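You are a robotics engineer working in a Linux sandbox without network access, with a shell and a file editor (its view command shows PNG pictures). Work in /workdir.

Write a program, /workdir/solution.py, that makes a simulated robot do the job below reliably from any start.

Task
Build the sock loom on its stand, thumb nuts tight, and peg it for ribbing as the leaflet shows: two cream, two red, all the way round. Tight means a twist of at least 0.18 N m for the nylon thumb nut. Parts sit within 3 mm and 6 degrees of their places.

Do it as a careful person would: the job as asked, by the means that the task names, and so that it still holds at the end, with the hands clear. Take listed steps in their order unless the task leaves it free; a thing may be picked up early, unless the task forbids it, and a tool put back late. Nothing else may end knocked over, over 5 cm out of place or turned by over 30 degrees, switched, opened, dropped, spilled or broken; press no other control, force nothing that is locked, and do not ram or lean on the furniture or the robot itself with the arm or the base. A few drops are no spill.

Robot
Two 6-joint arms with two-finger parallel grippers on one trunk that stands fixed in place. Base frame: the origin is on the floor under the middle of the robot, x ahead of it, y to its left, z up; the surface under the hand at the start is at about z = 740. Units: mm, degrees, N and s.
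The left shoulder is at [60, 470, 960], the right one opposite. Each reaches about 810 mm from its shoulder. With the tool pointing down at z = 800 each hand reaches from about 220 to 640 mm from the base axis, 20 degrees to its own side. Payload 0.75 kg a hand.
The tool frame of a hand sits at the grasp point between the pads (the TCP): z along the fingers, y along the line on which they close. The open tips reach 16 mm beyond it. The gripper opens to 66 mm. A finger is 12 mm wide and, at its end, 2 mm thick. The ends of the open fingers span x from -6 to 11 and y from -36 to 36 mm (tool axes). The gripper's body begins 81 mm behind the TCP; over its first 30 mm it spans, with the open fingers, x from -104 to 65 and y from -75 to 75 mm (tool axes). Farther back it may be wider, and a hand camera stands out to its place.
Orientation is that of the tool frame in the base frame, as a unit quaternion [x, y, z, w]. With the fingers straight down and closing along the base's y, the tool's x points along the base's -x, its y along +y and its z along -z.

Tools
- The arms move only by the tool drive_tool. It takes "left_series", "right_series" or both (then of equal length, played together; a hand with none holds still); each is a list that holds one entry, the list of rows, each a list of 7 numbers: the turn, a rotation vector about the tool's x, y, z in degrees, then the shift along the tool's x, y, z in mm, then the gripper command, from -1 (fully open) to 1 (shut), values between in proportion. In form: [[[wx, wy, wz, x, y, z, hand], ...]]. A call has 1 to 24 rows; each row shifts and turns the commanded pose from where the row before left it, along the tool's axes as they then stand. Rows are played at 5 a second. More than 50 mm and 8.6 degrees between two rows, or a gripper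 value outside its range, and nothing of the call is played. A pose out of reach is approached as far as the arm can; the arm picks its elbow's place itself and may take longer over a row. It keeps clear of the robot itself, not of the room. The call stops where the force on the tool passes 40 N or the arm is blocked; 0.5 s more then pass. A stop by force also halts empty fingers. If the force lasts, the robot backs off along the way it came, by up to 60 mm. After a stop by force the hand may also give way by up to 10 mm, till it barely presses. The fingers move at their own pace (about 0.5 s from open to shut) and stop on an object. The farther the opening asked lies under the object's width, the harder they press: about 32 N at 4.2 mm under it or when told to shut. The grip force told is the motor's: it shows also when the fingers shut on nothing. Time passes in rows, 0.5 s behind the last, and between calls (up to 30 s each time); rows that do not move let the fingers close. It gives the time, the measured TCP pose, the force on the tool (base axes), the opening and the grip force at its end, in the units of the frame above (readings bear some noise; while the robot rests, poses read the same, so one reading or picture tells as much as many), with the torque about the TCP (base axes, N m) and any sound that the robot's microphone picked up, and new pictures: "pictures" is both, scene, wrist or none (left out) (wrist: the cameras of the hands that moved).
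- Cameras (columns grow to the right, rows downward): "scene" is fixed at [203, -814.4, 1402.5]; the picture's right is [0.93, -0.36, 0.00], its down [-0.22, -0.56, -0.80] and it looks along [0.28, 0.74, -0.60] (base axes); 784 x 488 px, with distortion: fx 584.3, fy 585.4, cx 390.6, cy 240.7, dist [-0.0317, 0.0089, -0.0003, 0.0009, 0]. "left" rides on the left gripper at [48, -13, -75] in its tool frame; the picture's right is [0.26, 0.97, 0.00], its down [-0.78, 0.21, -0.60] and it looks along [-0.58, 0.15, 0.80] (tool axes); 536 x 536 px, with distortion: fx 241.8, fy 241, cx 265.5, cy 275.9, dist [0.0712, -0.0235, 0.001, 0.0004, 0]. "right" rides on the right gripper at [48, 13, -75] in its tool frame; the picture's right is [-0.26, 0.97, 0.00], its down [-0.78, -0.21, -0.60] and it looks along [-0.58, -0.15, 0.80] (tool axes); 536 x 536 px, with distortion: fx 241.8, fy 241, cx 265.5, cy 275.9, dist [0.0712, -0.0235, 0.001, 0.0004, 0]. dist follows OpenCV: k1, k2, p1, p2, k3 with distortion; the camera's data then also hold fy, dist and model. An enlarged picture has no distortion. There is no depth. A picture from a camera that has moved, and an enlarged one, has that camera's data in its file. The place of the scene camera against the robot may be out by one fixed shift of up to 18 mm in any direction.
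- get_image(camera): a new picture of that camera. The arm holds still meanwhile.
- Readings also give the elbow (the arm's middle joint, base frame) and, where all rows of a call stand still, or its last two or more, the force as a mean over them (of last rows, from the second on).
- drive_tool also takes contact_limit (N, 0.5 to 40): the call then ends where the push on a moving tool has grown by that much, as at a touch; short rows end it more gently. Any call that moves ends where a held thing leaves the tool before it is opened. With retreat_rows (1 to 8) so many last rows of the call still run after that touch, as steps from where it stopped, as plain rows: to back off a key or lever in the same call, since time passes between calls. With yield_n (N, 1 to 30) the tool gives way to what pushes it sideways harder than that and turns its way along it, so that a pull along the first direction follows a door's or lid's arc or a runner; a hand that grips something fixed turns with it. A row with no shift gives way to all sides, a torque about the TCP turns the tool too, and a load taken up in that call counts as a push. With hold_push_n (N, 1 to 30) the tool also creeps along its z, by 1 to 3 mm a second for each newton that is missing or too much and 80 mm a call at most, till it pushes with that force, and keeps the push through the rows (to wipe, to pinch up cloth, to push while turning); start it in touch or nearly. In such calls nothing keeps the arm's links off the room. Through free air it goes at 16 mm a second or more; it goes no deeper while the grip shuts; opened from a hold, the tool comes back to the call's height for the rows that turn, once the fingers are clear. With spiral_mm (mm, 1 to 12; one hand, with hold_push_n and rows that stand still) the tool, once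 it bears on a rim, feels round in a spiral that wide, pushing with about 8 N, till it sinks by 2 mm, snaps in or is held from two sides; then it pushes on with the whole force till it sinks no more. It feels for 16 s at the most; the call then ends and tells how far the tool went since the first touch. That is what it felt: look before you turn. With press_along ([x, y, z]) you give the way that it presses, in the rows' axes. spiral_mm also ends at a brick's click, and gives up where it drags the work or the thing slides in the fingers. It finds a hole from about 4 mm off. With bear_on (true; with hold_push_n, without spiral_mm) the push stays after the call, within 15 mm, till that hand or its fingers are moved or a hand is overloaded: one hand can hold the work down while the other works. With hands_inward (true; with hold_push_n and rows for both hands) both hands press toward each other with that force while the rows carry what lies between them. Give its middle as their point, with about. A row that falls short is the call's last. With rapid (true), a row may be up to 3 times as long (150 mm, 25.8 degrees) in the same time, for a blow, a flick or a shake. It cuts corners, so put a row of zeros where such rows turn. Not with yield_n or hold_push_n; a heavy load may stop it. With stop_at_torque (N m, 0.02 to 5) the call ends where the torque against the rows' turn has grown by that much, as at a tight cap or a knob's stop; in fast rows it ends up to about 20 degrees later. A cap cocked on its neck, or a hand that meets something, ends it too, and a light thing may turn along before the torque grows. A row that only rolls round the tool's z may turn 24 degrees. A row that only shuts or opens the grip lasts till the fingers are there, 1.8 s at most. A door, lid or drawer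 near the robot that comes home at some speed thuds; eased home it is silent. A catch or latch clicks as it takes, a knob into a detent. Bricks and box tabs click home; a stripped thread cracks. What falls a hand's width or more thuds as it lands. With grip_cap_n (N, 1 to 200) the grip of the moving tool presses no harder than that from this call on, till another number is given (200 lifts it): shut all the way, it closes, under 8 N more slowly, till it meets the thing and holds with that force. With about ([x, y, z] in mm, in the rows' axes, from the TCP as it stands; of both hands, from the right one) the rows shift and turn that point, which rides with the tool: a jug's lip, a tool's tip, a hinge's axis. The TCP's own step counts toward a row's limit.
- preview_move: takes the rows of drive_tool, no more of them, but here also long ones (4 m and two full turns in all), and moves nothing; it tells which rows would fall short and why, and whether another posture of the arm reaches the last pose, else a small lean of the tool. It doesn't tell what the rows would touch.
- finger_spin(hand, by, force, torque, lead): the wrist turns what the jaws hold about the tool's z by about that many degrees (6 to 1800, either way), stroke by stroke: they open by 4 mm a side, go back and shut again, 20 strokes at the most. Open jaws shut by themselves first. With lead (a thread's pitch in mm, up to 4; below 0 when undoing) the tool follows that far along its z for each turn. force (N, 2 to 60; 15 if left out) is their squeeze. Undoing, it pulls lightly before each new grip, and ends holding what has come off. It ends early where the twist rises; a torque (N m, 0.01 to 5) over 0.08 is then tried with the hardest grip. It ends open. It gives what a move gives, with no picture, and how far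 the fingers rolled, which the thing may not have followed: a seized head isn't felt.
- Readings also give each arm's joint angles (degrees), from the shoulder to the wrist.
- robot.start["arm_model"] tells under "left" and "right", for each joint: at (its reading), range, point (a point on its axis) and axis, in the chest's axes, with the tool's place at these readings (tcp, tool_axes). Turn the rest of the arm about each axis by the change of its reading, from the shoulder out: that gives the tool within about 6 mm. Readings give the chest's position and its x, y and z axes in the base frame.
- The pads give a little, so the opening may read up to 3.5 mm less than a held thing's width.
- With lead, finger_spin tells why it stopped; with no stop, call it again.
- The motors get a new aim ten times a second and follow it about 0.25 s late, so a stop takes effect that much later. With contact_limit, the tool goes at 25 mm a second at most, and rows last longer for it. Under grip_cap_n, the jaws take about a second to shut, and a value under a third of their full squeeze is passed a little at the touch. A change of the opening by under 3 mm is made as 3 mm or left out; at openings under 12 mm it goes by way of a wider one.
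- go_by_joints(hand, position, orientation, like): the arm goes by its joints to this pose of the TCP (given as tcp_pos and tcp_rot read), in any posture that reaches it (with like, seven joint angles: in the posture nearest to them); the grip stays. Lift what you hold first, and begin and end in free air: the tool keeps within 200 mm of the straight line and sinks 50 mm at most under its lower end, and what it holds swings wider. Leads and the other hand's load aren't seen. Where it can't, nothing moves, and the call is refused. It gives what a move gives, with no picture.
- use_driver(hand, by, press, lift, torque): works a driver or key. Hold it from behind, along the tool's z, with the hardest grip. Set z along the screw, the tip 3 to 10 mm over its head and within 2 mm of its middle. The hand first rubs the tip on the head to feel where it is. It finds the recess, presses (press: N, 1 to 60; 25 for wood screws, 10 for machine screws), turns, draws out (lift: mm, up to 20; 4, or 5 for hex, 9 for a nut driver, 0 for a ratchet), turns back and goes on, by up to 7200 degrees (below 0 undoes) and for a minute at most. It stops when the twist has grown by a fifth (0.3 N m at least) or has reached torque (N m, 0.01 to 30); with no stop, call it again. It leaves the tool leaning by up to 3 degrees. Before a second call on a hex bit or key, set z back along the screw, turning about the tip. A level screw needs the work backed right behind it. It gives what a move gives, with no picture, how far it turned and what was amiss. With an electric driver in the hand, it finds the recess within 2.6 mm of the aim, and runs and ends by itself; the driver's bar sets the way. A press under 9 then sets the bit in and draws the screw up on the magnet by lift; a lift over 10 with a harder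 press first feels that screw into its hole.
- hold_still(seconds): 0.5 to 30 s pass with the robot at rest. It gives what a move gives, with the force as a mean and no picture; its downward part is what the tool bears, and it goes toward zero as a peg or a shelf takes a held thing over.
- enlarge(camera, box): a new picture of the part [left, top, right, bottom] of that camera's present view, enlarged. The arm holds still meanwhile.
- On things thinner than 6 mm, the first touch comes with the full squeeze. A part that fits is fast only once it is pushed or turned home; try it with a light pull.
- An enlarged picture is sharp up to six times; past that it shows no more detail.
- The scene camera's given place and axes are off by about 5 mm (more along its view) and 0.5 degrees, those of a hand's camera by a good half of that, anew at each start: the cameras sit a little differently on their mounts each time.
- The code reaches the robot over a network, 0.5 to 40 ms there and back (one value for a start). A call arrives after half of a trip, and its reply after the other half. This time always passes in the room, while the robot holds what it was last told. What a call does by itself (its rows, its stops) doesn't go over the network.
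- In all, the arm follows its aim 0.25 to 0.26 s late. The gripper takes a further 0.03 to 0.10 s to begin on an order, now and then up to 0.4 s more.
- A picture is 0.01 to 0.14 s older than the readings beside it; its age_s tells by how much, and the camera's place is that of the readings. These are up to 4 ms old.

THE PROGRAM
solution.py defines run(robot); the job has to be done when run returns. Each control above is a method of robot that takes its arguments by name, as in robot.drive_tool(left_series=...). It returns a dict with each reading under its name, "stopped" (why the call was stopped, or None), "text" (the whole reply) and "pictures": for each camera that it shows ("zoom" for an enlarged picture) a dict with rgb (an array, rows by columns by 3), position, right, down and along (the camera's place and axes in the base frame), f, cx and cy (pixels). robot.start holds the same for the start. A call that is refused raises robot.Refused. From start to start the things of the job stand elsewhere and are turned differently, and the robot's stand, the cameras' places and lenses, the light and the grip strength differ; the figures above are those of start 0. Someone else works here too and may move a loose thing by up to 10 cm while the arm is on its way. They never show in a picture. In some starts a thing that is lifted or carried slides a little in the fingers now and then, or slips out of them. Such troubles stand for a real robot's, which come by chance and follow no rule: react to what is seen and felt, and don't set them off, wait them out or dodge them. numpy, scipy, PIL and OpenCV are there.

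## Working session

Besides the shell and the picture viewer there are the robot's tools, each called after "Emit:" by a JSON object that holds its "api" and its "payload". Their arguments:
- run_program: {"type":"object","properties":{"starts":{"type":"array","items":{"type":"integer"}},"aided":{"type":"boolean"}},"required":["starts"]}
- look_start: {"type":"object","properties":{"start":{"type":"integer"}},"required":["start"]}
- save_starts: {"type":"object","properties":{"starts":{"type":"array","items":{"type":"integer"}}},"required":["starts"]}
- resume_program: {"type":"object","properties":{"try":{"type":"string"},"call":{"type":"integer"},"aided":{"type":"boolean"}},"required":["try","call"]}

Start 0 reads:
time: 0.0
left_tcp_pos: [329.2, 130.0, 1022.5]
left_tcp_rot: [0.001, 1.0, 0.008, -0.006]
left_wrist_force: [0.1, -0.5, 0.5]
left_torque: [-0.01, 0.05, 0.02]
left_width: 66.1
left_grip_force: 0.0
left_joint angles: [51.7, 15.6, 0.0, 76.3, 0.0, 89.2, 51.5]
left_elbow: [145.9, 361.9, 1233.2]
right_tcp_pos: [354.6, -220.7, 1018.5]
right_tcp_rot: [-0.003, 1.0, -0.006, -0.008]
right_wrist_force: [0.7, 1.0, -0.2]
right_torque: [0.02, -0.02, 0.01]
right_width: 66.1
right_grip_force: 0.1
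right_joint angles: [40.2, 6.2, 0.0, 90.2, 0.1, 84.8, 39.9]
right_elbow: [130.0, -411.0, 1252.0]
chest position: [0.1, -0.2, 960.1]
chest axes: [[1.0, 0.0004, 0.0], [-0.0004, 1.0, 0.0], [0.0, 0.0, 1.0]]
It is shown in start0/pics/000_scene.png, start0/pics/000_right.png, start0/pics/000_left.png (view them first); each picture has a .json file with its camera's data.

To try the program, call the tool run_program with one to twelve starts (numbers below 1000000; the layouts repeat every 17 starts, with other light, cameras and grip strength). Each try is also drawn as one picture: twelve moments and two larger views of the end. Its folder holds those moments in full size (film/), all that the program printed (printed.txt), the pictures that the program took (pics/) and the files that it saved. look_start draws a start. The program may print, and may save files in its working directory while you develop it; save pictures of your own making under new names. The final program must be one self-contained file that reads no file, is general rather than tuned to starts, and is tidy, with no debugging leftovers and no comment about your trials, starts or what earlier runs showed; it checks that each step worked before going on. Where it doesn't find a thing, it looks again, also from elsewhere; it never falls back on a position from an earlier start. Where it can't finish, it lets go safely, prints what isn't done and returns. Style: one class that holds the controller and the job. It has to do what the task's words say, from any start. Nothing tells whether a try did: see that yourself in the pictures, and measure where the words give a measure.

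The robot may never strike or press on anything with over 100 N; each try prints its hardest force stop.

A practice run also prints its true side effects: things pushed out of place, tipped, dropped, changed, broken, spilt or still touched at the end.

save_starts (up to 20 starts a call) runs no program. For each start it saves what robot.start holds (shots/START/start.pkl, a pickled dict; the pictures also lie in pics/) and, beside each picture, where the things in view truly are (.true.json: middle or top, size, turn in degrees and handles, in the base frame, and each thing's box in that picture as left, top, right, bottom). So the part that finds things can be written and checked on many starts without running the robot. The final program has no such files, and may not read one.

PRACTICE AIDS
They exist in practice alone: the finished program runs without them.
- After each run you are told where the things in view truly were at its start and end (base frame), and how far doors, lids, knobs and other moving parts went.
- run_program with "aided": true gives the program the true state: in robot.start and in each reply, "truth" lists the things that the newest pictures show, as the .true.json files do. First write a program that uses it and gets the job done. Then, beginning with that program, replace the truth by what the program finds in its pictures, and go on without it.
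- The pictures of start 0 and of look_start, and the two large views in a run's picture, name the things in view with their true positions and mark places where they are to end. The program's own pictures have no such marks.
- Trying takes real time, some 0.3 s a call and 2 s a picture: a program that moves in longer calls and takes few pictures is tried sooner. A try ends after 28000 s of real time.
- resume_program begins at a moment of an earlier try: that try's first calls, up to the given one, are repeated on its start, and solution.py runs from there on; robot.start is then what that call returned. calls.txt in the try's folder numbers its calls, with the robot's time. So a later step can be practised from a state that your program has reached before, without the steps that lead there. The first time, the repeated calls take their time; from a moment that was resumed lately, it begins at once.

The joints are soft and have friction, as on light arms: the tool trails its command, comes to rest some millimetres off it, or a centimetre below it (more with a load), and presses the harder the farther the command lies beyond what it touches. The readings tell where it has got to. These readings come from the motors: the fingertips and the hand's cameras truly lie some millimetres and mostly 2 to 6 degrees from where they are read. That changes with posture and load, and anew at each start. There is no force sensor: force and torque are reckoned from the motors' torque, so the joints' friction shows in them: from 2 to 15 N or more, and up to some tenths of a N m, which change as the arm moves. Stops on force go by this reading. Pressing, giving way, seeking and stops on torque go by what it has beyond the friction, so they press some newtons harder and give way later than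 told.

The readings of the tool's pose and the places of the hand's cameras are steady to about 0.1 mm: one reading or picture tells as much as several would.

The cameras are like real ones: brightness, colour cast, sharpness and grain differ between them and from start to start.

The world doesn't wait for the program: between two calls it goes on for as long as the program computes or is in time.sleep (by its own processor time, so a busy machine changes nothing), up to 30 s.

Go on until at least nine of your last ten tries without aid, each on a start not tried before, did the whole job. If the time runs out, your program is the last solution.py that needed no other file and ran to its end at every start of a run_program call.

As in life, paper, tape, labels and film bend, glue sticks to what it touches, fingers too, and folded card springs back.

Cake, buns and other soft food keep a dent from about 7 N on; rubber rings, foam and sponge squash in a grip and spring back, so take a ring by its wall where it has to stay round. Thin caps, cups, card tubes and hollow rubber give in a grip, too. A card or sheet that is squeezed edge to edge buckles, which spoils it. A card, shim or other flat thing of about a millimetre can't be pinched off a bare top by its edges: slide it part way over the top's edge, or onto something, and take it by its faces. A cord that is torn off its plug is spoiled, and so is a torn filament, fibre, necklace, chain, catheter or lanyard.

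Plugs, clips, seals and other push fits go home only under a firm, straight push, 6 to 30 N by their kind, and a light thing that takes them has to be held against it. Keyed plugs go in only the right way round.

```bash
cd /workdir; ls -laR . | head -50; nproc; free -g; python3 --version
```

```text
.:
total 16
drwxr-xr-x  4 agent agent 4096 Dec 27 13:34 .
drwxr-xr-x 22 root  root  4096 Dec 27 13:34 ..
drwxr-xr-x  2 agent agent 4096 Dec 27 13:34 pics
drwxr-xr-x  3 agent agent 4096 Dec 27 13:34 start0

./pics:
total 8
drwxr-xr-x 2 agent agent 4096 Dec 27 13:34 .
drwxr-xr-x 4 agent agent 4096 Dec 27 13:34 ..

./start0:
total 12
drwxr-xr-x 3 agent agent 4096 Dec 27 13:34 .
drwxr-xr-x 4 agent agent 4096 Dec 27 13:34 ..
drwxr-xr-x 2 agent agent 4096 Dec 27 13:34 pics

./start0/pics:
total 1420
drwxr-xr-x 2 agent agent   4096 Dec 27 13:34 .
drwxr-xr-x 3 agent agent   4096 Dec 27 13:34 ..
-rw-r--r-- 1 agent agent    273 Jan  1  1970 000_left.json
-rw-r--r-- 1 agent agent 439519 Jan  1  1970 000_left.png
-rw-r--r-- 1 agent agent    275 Jan  1  1970 000_right.json
-rw-r--r-- 1 agent agent 438833 Jan  1  1970 000_right.png
-rw-r--r-- 1 agent agent    275 Jan  1  1970 000_scene.json
-rw-r--r-- 1 agent agent 548244 Jan  1  1970 000_scene.png
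2
               total        used        free      shared  buff/cache   available
Mem:               3           0           3           0           0           3
Swap:              0           0           0
Python 3.13.15
```

View /workdir/start0/pics/000_scene.png

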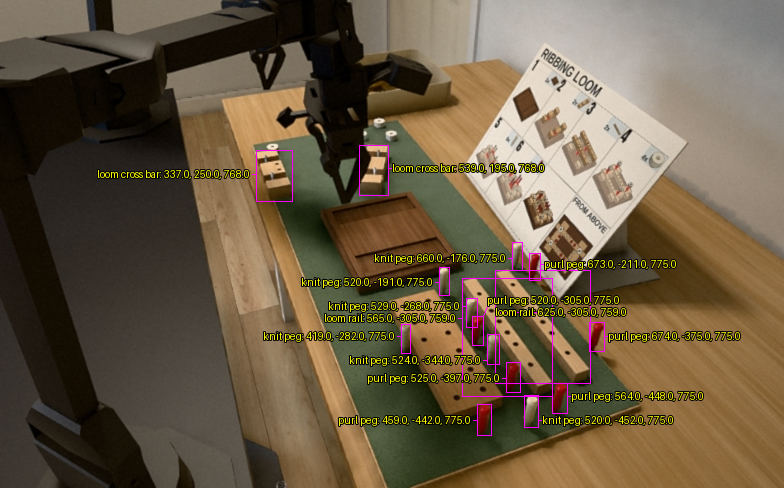

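View /workdir/start0/pics/000_right.png

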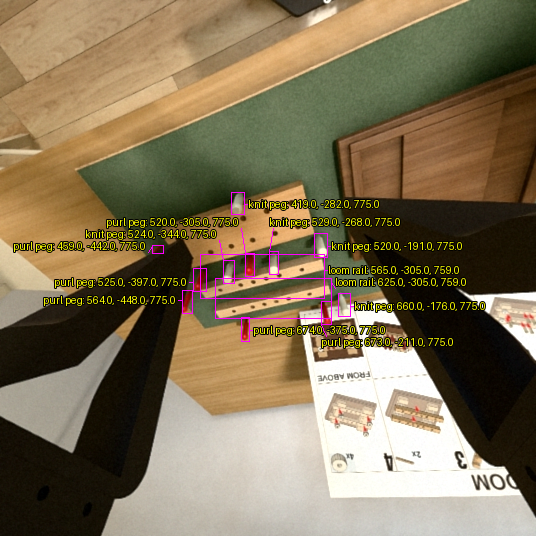

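View /workdir/start0/pics/000_left.png

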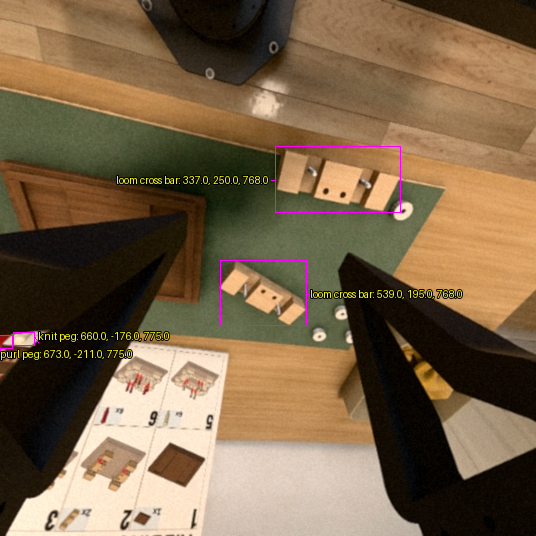

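Emit:
{"api": "save_starts", "payload": {"starts": [0,1,2,3,4,5,6,7,8,9,10,11,12,13,14,15,16]}}

```text
shots/0: start.pkl, pics/000_scene.true.json, pics/000_right.true.json, pics/000_left.true.json
shots/1: start.pkl, pics/000_scene.true.json, pics/000_right.true.json, pics/000_left.true.json
shots/2: start.pkl, pics/000_scene.true.json, pics/000_right.true.json, pics/000_left.true.json
shots/3: start.pkl, pics/000_scene.true.json, pics/000_right.true.json, pics/000_left.true.json
shots/4: start.pkl, pics/000_scene.true.json, pics/000_right.true.json, pics/000_left.true.json
shots/5: start.pkl, pics/000_scene.true.json, pics/000_right.true.json, pics/000_left.true.json
shots/6: start.pkl, pics/000_scene.true.json, pics/000_right.true.json, pics/000_left.true.json
shots/7: start.pkl, pics/000_scene.true.json, pics/000_right.true.json, pics/000_left.true.json
shots/8: start.pkl, pics/000_scene.true.json, pics/000_right.true.json, pics/000_left.true.json
shots/9: start.pkl, pics/000_scene.true.json, pics/000_right.true.json, pics/000_left.true.json
shots/10: start.pkl, pics/000_scene.true.json, pics/000_right.true.json, pics/000_left.true.json
shots/11: start.pkl, pics/000_scene.true.json, pics/000_right.true.json, pics/000_left.true.json
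shots/12: start.pkl, pics/000_scene.true.json, pics/000_right.true.json, pics/000_left.true.json
shots/13: start.pkl, pics/000_scene.true.json, pics/000_right.true.json, pics/000_left.true.json
shots/14: start.pkl, pics/000_scene.true.json, pics/000_right.true.json, pics/000_left.true.json
shots/15: start.pkl, pics/000_scene.true.json, pics/000_right.true.json, pics/000_left.true.json
shots/16: start.pkl, pics/000_scene.true.json, pics/000_right.true.json, pics/000_left.true.json
```

```bash
cd /workdir; cat start0/pics/*.json; pip list 2>/dev/null
```

```text
{"position": [281.6, 116.2, 1098.2], "right": [-0.2554, 0.9666, 0.0198], "down": [0.7829, 0.1947, 0.5909], "along": [0.5673, 0.1664, -0.8065], "f": 241.8, "cx": 265.5, "cy": 275.9, "fy": 241.0, "dist": [0.0712, -0.0235, 0.001, 0.0004, 0], "model": "radial", "age_s": 0.019}{"position": [306.5, -207.3, 1094.7], "right": [0.2499, 0.9682, -0.0146], "down": [0.7863, -0.1941, 0.5865], "along": [0.5651, -0.158, -0.8098], "f": 241.8, "cx": 265.5, "cy": 275.9, "fy": 241.0, "dist": [0.0712, -0.0235, 0.001, 0.0004, 0], "model": "radial", "age_s": 0.021}{"position": [203.0, -814.4, 1402.5], "right": [0.9343, -0.3566, 0.0], "down": [-0.2156, -0.5648, -0.7966], "along": [0.2841, 0.7442, -0.6046], "f": 584.3, "cx": 390.6, "cy": 240.7, "fy": 585.4, "dist": [-0.0317, 0.0089, -0.0003, 0.0009, 0], "model": "radial", "age_s": 0.04}
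```

```bash
cd /workdir; ls shots/0 shots/0/pics; python3 -c "
import json
for c in ['scene','left','right']:
    d=json.load(open(f'shots/0/pics/000_{c}.true.json'))
    print(c, type(d))
    for t in (d if isinstance(d,list) else d.items()): print('  ',t)
"; python3 -c "
import pickle
s=pickle.load(open('shots/0/start.pkl','rb'))
for k,v in s.items():
    if k=='pictures':
        for c,p in v.items(): print(c,{a:(b if a!='rgb' else b.shape) for a,b in p.items()})
    else: print(k,':',v)
"; python3 -c "import cv2,scipy,numpy,PIL;print(cv2.__version__,scipy.__version__,numpy.__version__,PIL.__version__)"; python3 -c "import matplotlib"; python3 -c "import torch"; python3 -c "import sklearn"; which gcc g++ cc
```

```text
shots/0:
pics
start.pkl

shots/0/pics:
000_left.json
000_left.png
000_left.true.json
000_right.json
000_right.png
000_right.true.json
000_scene.json
000_scene.png
000_scene.true.json
scene <class 'dict'>
   ('time_s', 0.0)
   ('things', [{'name': 'loom cross bar', 'centre': [337.0, 250.0, 768.0], 'size': [44.0, 150.0, 39.0], 'yaw': 179.0, 'tilt': 0, 'foot_top_z': [749.0, 788.0], 'box': [256, 150, 292, 201]}, {'name': 'loom cross bar', 'centre': [539.0, 195.0, 768.0], 'size': [44.0, 150.0, 39.0], 'yaw': -26.0, 'tilt': 0, 'foot_top_z': [749.0, 788.0], 'box': [359, 145, 388, 195]}, {'name': 'loom rail', 'centre': [565.0, -305.0, 759.0], 'size': [224.0, 22.0, 20.0], 'yaw': -90.0, 'tilt': 0, 'foot_top_z': [749.0, 769.0], 'box': [462, 278, 552, 396]}, {'name': 'loom rail', 'centre': [625.0, -305.0, 759.0], 'size': [224.0, 22.0, 20.0], 'yaw': -90.0, 'tilt': 0, 'foot_top_z': [749.0, 769.0], 'box': [495, 270, 590, 383]}, {'name': 'knit peg', 'centre': [419.0, -282.0, 775.0], 'size': [14.0, 14.0, 53.0], 'yaw': -128.0, 'tilt': 0, 'foot_top_z': [749.0, 802.0], 'box':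 [401, 324, 410, 353]}, {'name': 'knit peg', 'centre': [524.0, -344.0, 775.0], 'size': [14.0, 14.0, 53.0], 'yaw': 154.0, 'tilt': 0, 'foot_top_z': [749.0, 802.0], 'box': [487, 334, 499, 364]}, {'name': 'purl peg', 'centre': [674.0, -375.0, 775.0], 'size': [14.0, 14.0, 53.0], 'yaw': 180.0, 'tilt': 0, 'foot_top_z': [749.0, 802.0], 'box': [589, 322, 604, 351]}, {'name': 'purl peg', 'centre': [459.0, -442.0, 775.0], 'size': [14.0, 14.0, 53.0], 'yaw': 81.0, 'tilt': 0, 'foot_top_z': [749.0, 802.0], 'box': [477, 404, 491, 435]}, {'name': 'knit peg', 'centre': [520.0, -191.0, 775.0], 'size': [14.0, 14.0, 53.0], 'yaw': -63.0, 'tilt': 0, 'foot_top_z': [749.0, 802.0], 'box': [439, 267, 449, 295]}, {'name': 'knit peg', 'centre': [520.0, -452.0, 775.0], 'size': [14.0, 14.0, 53.0], 'yaw': 54.0, 'tilt': 0, 'foot_top_z': [749.0, 802.0], 'box': [524, 395, 538, 427]}, {'name': 'purl peg', 'centre': [525.0, -397.0, 775.0], 'size': [14.0, 14.0, 53.0], 'yaw': -128.0, 'tilt': 0, 'foot_top_z': [749.0, 802.0], 'box': [506, 362, 520, 392]}, {'name': 'purl peg', 'centre': [564.0, -448.0, 775.0], 'size': [14.0, 14.0, 53.0], 'yaw': 131.0, 'tilt': 0, 'foot_top_z': [749.0, 802.0], 'box': [552, 383, 567, 413]}, {'name': 'knit peg', 'centre': [529.0, -268.0, 775.0], 'size': [14.0, 14.0, 53.0], 'yaw': -111.0, 'tilt': 0, 'foot_top_z': [749.0, 802.0], 'box': [466, 298, 477, 327]}, {'name': 'knit peg', 'centre': [660.0, -176.0, 775.0], 'size': [14.0, 14.0, 53.0], 'yaw': 178.0, 'tilt': 0, 'foot_top_z': [749.0, 802.0], 'box': [512, 242, 522, 270]}, {'name': 'purl peg', 'centre': [520.0, -305.0, 775.0], 'size': [14.0, 14.0, 53.0], 'yaw': -61.0, 'tilt': 0, 'foot_top_z': [749.0, 802.0], 'box': [472, 316, 483, 345]}, {'name': 'purl peg', 'centre': [673.0, -211.0, 775.0], 'size': [14.0, 14.0, 53.0], 'yaw': 171.0,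 'tilt': 0, 'foot_top_z': [749.0, 802.0], 'box': [529, 253, 540, 280]}])
left <class 'dict'>
   ('time_s', 0.0)
   ('things', [{'name': 'loom cross bar', 'centre': [337.0, 250.0, 768.0], 'size': [44.0, 150.0, 39.0], 'yaw': 179.0, 'tilt': 0, 'foot_top_z': [749.0, 788.0], 'box': [275, 146, 400, 212]}, {'name': 'loom cross bar', 'centre': [539.0, 195.0, 768.0], 'size': [44.0, 150.0, 39.0], 'yaw': -26.0, 'tilt': 0, 'foot_top_z': [749.0, 788.0], 'box': [220, 260, 306, 325]}, {'name': 'loom rail', 'centre': [565.0, -305.0, 759.0], 'size': [224.0, 22.0, 20.0], 'yaw': -90.0, 'tilt': 0, 'foot_top_z': [749.0, 769.0]}, {'name': 'loom rail', 'centre': [625.0, -305.0, 759.0], 'size': [224.0, 22.0, 20.0], 'yaw': -90.0, 'tilt': 0, 'foot_top_z': [749.0, 769.0]}, {'name': 'knit peg', 'centre': [419.0, -282.0, 775.0], 'size': [14.0, 14.0, 53.0], 'yaw': -128.0, 'tilt': 0, 'foot_top_z': [749.0, 802.0]}, {'name': 'knit peg', 'centre': [524.0, -344.0, 775.0], 'size': [14.0, 14.0, 53.0], 'yaw': 154.0, 'tilt': 0, 'foot_top_z': [749.0, 802.0]}, {'name': 'purl peg', 'centre': [674.0, -375.0, 775.0], 'size': [14.0, 14.0, 53.0], 'yaw': 180.0, 'tilt': 0, 'foot_top_z': [749.0, 802.0]}, {'name': 'purl peg', 'centre': [459.0, -442.0, 775.0], 'size': [14.0, 14.0, 53.0], 'yaw': 81.0, 'tilt': 0, 'foot_top_z': [749.0, 802.0]}, {'name': 'knit peg', 'centre': [520.0, -191.0, 775.0], 'size': [14.0, 14.0, 53.0], 'yaw': -63.0, 'tilt': 0, 'foot_top_z': [749.0, 802.0]}, {'name': 'knit peg', 'centre': [520.0, -452.0, 775.0], 'size': [14.0, 14.0, 53.0], 'yaw': 54.0, 'tilt': 0, 'foot_top_z': [749.0, 802.0]}, {'name': 'purl peg', 'centre': [525.0, -397.0, 775.0], 'size': [14.0, 14.0, 53.0], 'yaw': -128.0, 'tilt': 0, 'foot_top_z': [749.0, 802.0]}, {'name': 'purl peg', 'centre': [564.0, -448.0, 775.0], 'size': [14.0, 14.0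, 53.0], 'yaw': 131.0, 'tilt': 0, 'foot_top_z': [749.0, 802.0]}, {'name': 'knit peg', 'centre': [529.0, -268.0, 775.0], 'size': [14.0, 14.0, 53.0], 'yaw': -111.0, 'tilt': 0, 'foot_top_z': [749.0, 802.0]}, {'name': 'knit peg', 'centre': [660.0, -176.0, 775.0], 'size': [14.0, 14.0, 53.0], 'yaw': 178.0, 'tilt': 0, 'foot_top_z': [749.0, 802.0], 'box': [13, 332, 34, 345]}, {'name': 'purl peg', 'centre': [520.0, -305.0, 775.0], 'size': [14.0, 14.0, 53.0], 'yaw': -61.0, 'tilt': 0, 'foot_top_z': [749.0, 802.0]}, {'name': 'purl peg', 'centre': [673.0, -211.0, 775.0], 'size': [14.0, 14.0, 53.0], 'yaw': 171.0, 'tilt': 0, 'foot_top_z': [749.0, 802.0], 'box': [-10, 335, 12, 348]}])
right <class 'dict'>
   ('time_s', 0.0)
   ('things', [{'name': 'loom cross bar', 'centre': [337.0, 250.0, 768.0], 'size': [44.0, 150.0, 39.0], 'yaw': 179.0, 'tilt': 0, 'foot_top_z': [749.0, 788.0]}, {'name': 'loom cross bar', 'centre': [539.0, 195.0, 768.0], 'size': [44.0, 150.0, 39.0], 'yaw': -26.0, 'tilt': 0, 'foot_top_z': [749.0, 788.0]}, {'name': 'loom rail', 'centre': [565.0, -305.0, 759.0], 'size': [224.0, 22.0, 20.0], 'yaw': -90.0, 'tilt': 0, 'foot_top_z': [749.0, 769.0], 'box': [200, 254, 324, 298]}, {'name': 'loom rail', 'centre': [625.0, -305.0, 759.0], 'size': [224.0, 22.0, 20.0], 'yaw': -90.0, 'tilt': 0, 'foot_top_z': [749.0, 769.0], 'box': [215, 278, 331, 318]}, {'name': 'knit peg', 'centre': [419.0, -282.0, 775.0], 'size': [14.0, 14.0, 53.0], 'yaw': -128.0, 'tilt': 0, 'foot_top_z': [749.0, 802.0], 'box': [231, 192, 244, 214]}, {'name': 'knit peg', 'centre': [524.0, -344.0, 775.0], 'size': [14.0, 14.0, 53.0], 'yaw': 154.0, 'tilt': 0, 'foot_top_z': [749.0, 802.0], 'box': [223, 260, 234, 283]}, {'name': 'purl peg', 'centre': [674.0, -375.0, 775.0], 'size': [14.0, 14.0, 53.0], 'yaw': 180.0, 'tilt':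 0, 'foot_top_z': [749.0, 802.0], 'box': [241, 317, 249, 341]}, {'name': 'purl peg', 'centre': [459.0, -442.0, 775.0], 'size': [14.0, 14.0, 53.0], 'yaw': 81.0, 'tilt': 0, 'foot_top_z': [749.0, 802.0], 'box': [152, 245, 163, 253]}, {'name': 'knit peg', 'centre': [520.0, -191.0, 775.0], 'size': [14.0, 14.0, 53.0], 'yaw': -63.0, 'tilt': 0, 'foot_top_z': [749.0, 802.0], 'box': [314, 233, 327, 257]}, {'name': 'knit peg', 'centre': [520.0, -452.0, 775.0], 'size': [14.0, 14.0, 53.0], 'yaw': 54.0, 'tilt': 0, 'foot_top_z': [749.0, 802.0]}, {'name': 'purl peg', 'centre': [525.0, -397.0, 775.0], 'size': [14.0, 14.0, 53.0], 'yaw': -128.0, 'tilt': 0, 'foot_top_z': [749.0, 802.0], 'box': [193, 268, 206, 291]}, {'name': 'purl peg', 'centre': [564.0, -448.0, 775.0], 'size': [14.0, 14.0, 53.0], 'yaw': 131.0, 'tilt': 0, 'foot_top_z': [749.0, 802.0], 'box': [182, 290, 192, 313]}, {'name': 'knit peg', 'centre': [529.0, -268.0, 775.0], 'size': [14.0, 14.0, 53.0], 'yaw': -111.0, 'tilt': 0, 'foot_top_z': [749.0, 802.0], 'box': [269, 251, 278, 274]}, {'name': 'knit peg', 'centre': [660.0, -176.0, 775.0], 'size': [14.0, 14.0, 53.0], 'yaw': 178.0, 'tilt': 0, 'foot_top_z': [749.0, 802.0], 'box': [338, 293, 350, 316]}, {'name': 'purl peg', 'centre': [520.0, -305.0, 775.0], 'size': [14.0, 14.0, 53.0], 'yaw': -61.0, 'tilt': 0, 'foot_top_z': [749.0, 802.0], 'box': [245, 253, 254, 276]}, {'name': 'purl peg', 'centre': [673.0, -211.0, 775.0], 'size': [14.0, 14.0, 53.0], 'yaw': 171.0, 'tilt': 0, 'foot_top_z': [749.0, 802.0], 'box': [321, 301, 331, 324]}])
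stopped : None
text : time: 0.0
left_tcp_pos: [329.2, 130.0, 1022.5]
left_tcp_rot: [0.001, 1.0, 0.008, -0.006]
left_wrist_force: [0.1, -0.5, 0.5]
left_torque: [-0.01, 0.05, 0.02]
left_width: 66.1
left_grip_force: 0.0
left_joint angles: [51.7, 15.6, 0.0, 76.3, 0.0, 89.2, 51.5]
left_elbow: [145.9, 361.9, 1233.2]
right_tcp_pos: [354.6, -220.7, 1018.5]
right_tcp_rot: [-0.003, 1.0, -0.006, -0.008]
right_wrist_force: [0.7, 1.0, -0.2]
right_torque: [0.02, -0.02, 0.01]
right_width: 66.1
right_grip_force: 0.1
right_joint angles: [40.2, 6.2, 0.0, 90.2, 0.1, 84.8, 39.9]
right_elbow: [130.0, -411.0, 1252.0]
chest position: [0.1, -0.2, 960.1]
chest axes: [[1.0, 0.0004, 0.0], [-0.0004, 1.0, 0.0], [0.0, 0.0, 1.0]]
time : 0.0
left_tcp_pos : [329.2, 130.0, 1022.5]
left_tcp_rot : [0.001, 1.0, 0.008, -0.006]
left_wrist_force : [0.1, -0.5, 0.5]
left_torque : [-0.01, 0.05, 0.02]
left_width : 66.1
left_grip_force : 0.0
left_joint angles : [51.7, 15.6, 0.0, 76.3, 0.0, 89.2, 51.5]
left_elbow : [145.9, 361.9, 1233.2]
right_tcp_pos : [354.6, -220.7, 1018.5]
right_tcp_rot : [-0.003, 1.0, -0.006, -0.008]
right_wrist_force : [0.7, 1.0, -0.2]
right_torque : [0.02, -0.02, 0.01]
right_width : 66.1
right_grip_force : 0.1
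right_joint angles : [40.2, 6.2, 0.0, 90.2, 0.1, 84.8, 39.9]
right_elbow : [130.0, -411.0, 1252.0]
chest position : [0.1, -0.2, 960.1]
chest axes : [[1.0, 0.0004, 0.0], [-0.0004, 1.0, 0.0], [0.0, 0.0, 1.0]]
scene {'position': array([ 203. , -814.4, 1402.5]), 'right': array([ 0.9343, -0.3566,  0.    ]), 'down': array([-0.2156, -0.5648, -0.7966]), 'along': array([ 0.2841,  0.7442, -0.6046]), 'f': 584.3, 'cx': 390.6, 'cy': 240.7, 'fy': 585.4, 'dist': array([-0.0317,  0.0089, -0.0003,  0.0009,  0.    ]), 'model': 'radial', 'age_s': 0.04, 'rgb': (488, 784, 3)}
right {'position': array([ 306.5, -207.3, 1094.7]), 'right': array([ 0.2499,  0.9682, -0.0146]), 'down': array([ 0.7863, -0.1941,  0.5865]), 'along': array([ 0.5651, -0.158 , -0.8098]), 'f': 241.8, 'cx': 265.5, 'cy': 275.9, 'fy': 241.0, 'dist': array([ 0.0712, -0.0235,  0.001 ,  0.0004,  0.    ]), 'model': 'radial', 'age_s': 0.021, 'rgb': (536, 536, 3)}
left {'position': array([ 281.6,  116.2, 1098.2]), 'right': array([-0.2554,  0.9666,  0.0198]), 'down': array([0.7829, 0.1947, 0.5909]), 'along': array([ 0.5673,  0.1664, -0.8065]), 'f': 241.8, 'cx': 265.5, 'cy': 275.9, 'fy': 241.0, 'dist': array([ 0.0712, -0.0235,  0.001 ,  0.0004,  0.    ]), 'model': 'radial', 'age_s': 0.019, 'rgb': (536, 536, 3)}
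arm_model : {'left': {'at': [51.65, 15.64, 0.0, 76.34, 0.01, 89.22, 51.51], 'range': [[-175.0, 175.0], [-104.0, 70.0], [0.0, 0.0], [2.0, 178.0], [-175.0, 175.0], [-105.0, 126.0], [-175.0, 175.0]], 'point': [[60.0, 470.0, -48.1], [60.0, 470.0, 0.0], [60.0, 470.0, 0.0], [145.7, 361.6, 272.8], [269.8, 204.8, 265.9], [331.8, 126.5, 262.5], [330.4, 128.2, 157.8]], 'axis': [[0.0, 0.0, -1.0], [0.7843, 0.6204, 0.0], [0.0, 0.0, 0.0], [0.7843, 0.6204, 0.0], [-0.6201, 0.7838, 0.0345], [0.7843, 0.6204, -0.0001], [0.013, -0.0163, 0.9998]], 'slides': [False, False, False, False, False, False, False], 'tcp': [329.2, 129.7, 62.8], 'tool_axes': [[-0.9999, 0.0015, 0.0123], [0.0017, 0.9999, 0.0163], [-0.0122, 0.0163, -0.9998]]}, 'right': {'at': [40.2, 6.22, 0.0, 90.21, 0.09, 84.76, 39.87], 'range': [[-175.0, 175.0], [-104.0, 70.0], [0.0, 0.0], [2.0, 178.0], [-175.0, 175.0], [-105.0, 126.0], [-175.0, 175.0]], 'point': [[60.0, -470.0, -48.0], [60.0, -470.0, 0.0], [60.0, -470.0, 0.0], [130.0, -410.8, 291.8], [281.8, -282.5, 269.4], [357.7, -218.4, 258.2], [356.0, -219.6, 153.5]], 'axis': [[0.0, 0.0, 1.0], [-0.6455, 0.7638, 0.0], [0.0, 0.0, 0.0], [-0.6455, 0.7638, 0.0], [0.759, 0.6414, -0.112], [-0.6454, 0.7639, 0.0016], [-0.0169, -0.0121, -0.9998]], 'slides': [False, False, False, False, False, False, False], 'tcp': [354.4, -220.8, 58.5], 'tool_axes': [[-0.9999, -0.0047, 0.0161], [-0.0049, 0.9999, -0.012], [-0.0161, -0.0121, -0.9998]]}}
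4.12.0 1.16.1 2.3.5 12.3.0Traceback (most recent call last):
  File "<string>", line 1, in <module>
    import matplotlib
ModuleNotFoundError: No module named 'matplotlib'
Traceback (most recent call last):
  File "<string>", line 1, in <module>
    import torch
ModuleNotFoundError: No module named 'torch'
Traceback (most recent call last):
  File "<string>", line 1, in <module>
    import sklearn
ModuleNotFoundError: No module named 'sklearn'
which: no gcc in (/usr/local/sbin:/usr/local/bin:/usr/sbin:/usr/bin:/sbin:/bin)
which: no g++ in (/usr/local/sbin:/usr/local/bin:/usr/sbin:/usr/bin:/sbin:/bin)
which: no cc in (/usr/local/sbin:/usr/local/bin:/usr/sbin:/usr/bin:/sbin:/bin)
```

```bash
cd /workdir; mkdir -p dev out; cat > dev/montage.py <<'E'
import pickle,cv2,numpy as np,sys
def load(s): return pickle.load(open(f'/workdir/shots/{s}/start.pkl','rb'))
if __name__=='__main__':
  for k,grp in enumerate([range(0,6),range(6,12),range(12,17)]):
    ims=[]
    for s in grp:
        im=load(s)['pictures']['scene']['rgb'][:,:,::-1].copy()
        cv2.putText(im,str(s),(10,30),0,1,(0,255,255),2)
        ims.append(im)
    while len(ims)<6: ims.append(np.zeros_like(ims[0]))
    M=np.vstack([np.hstack(ims[i:i+2]) for i in (0,2,4)])
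    cv2.imwrite(f'/workdir/out/m{k}.png',M)
E
python3 dev/montage.py
```

```text
(no output)
```

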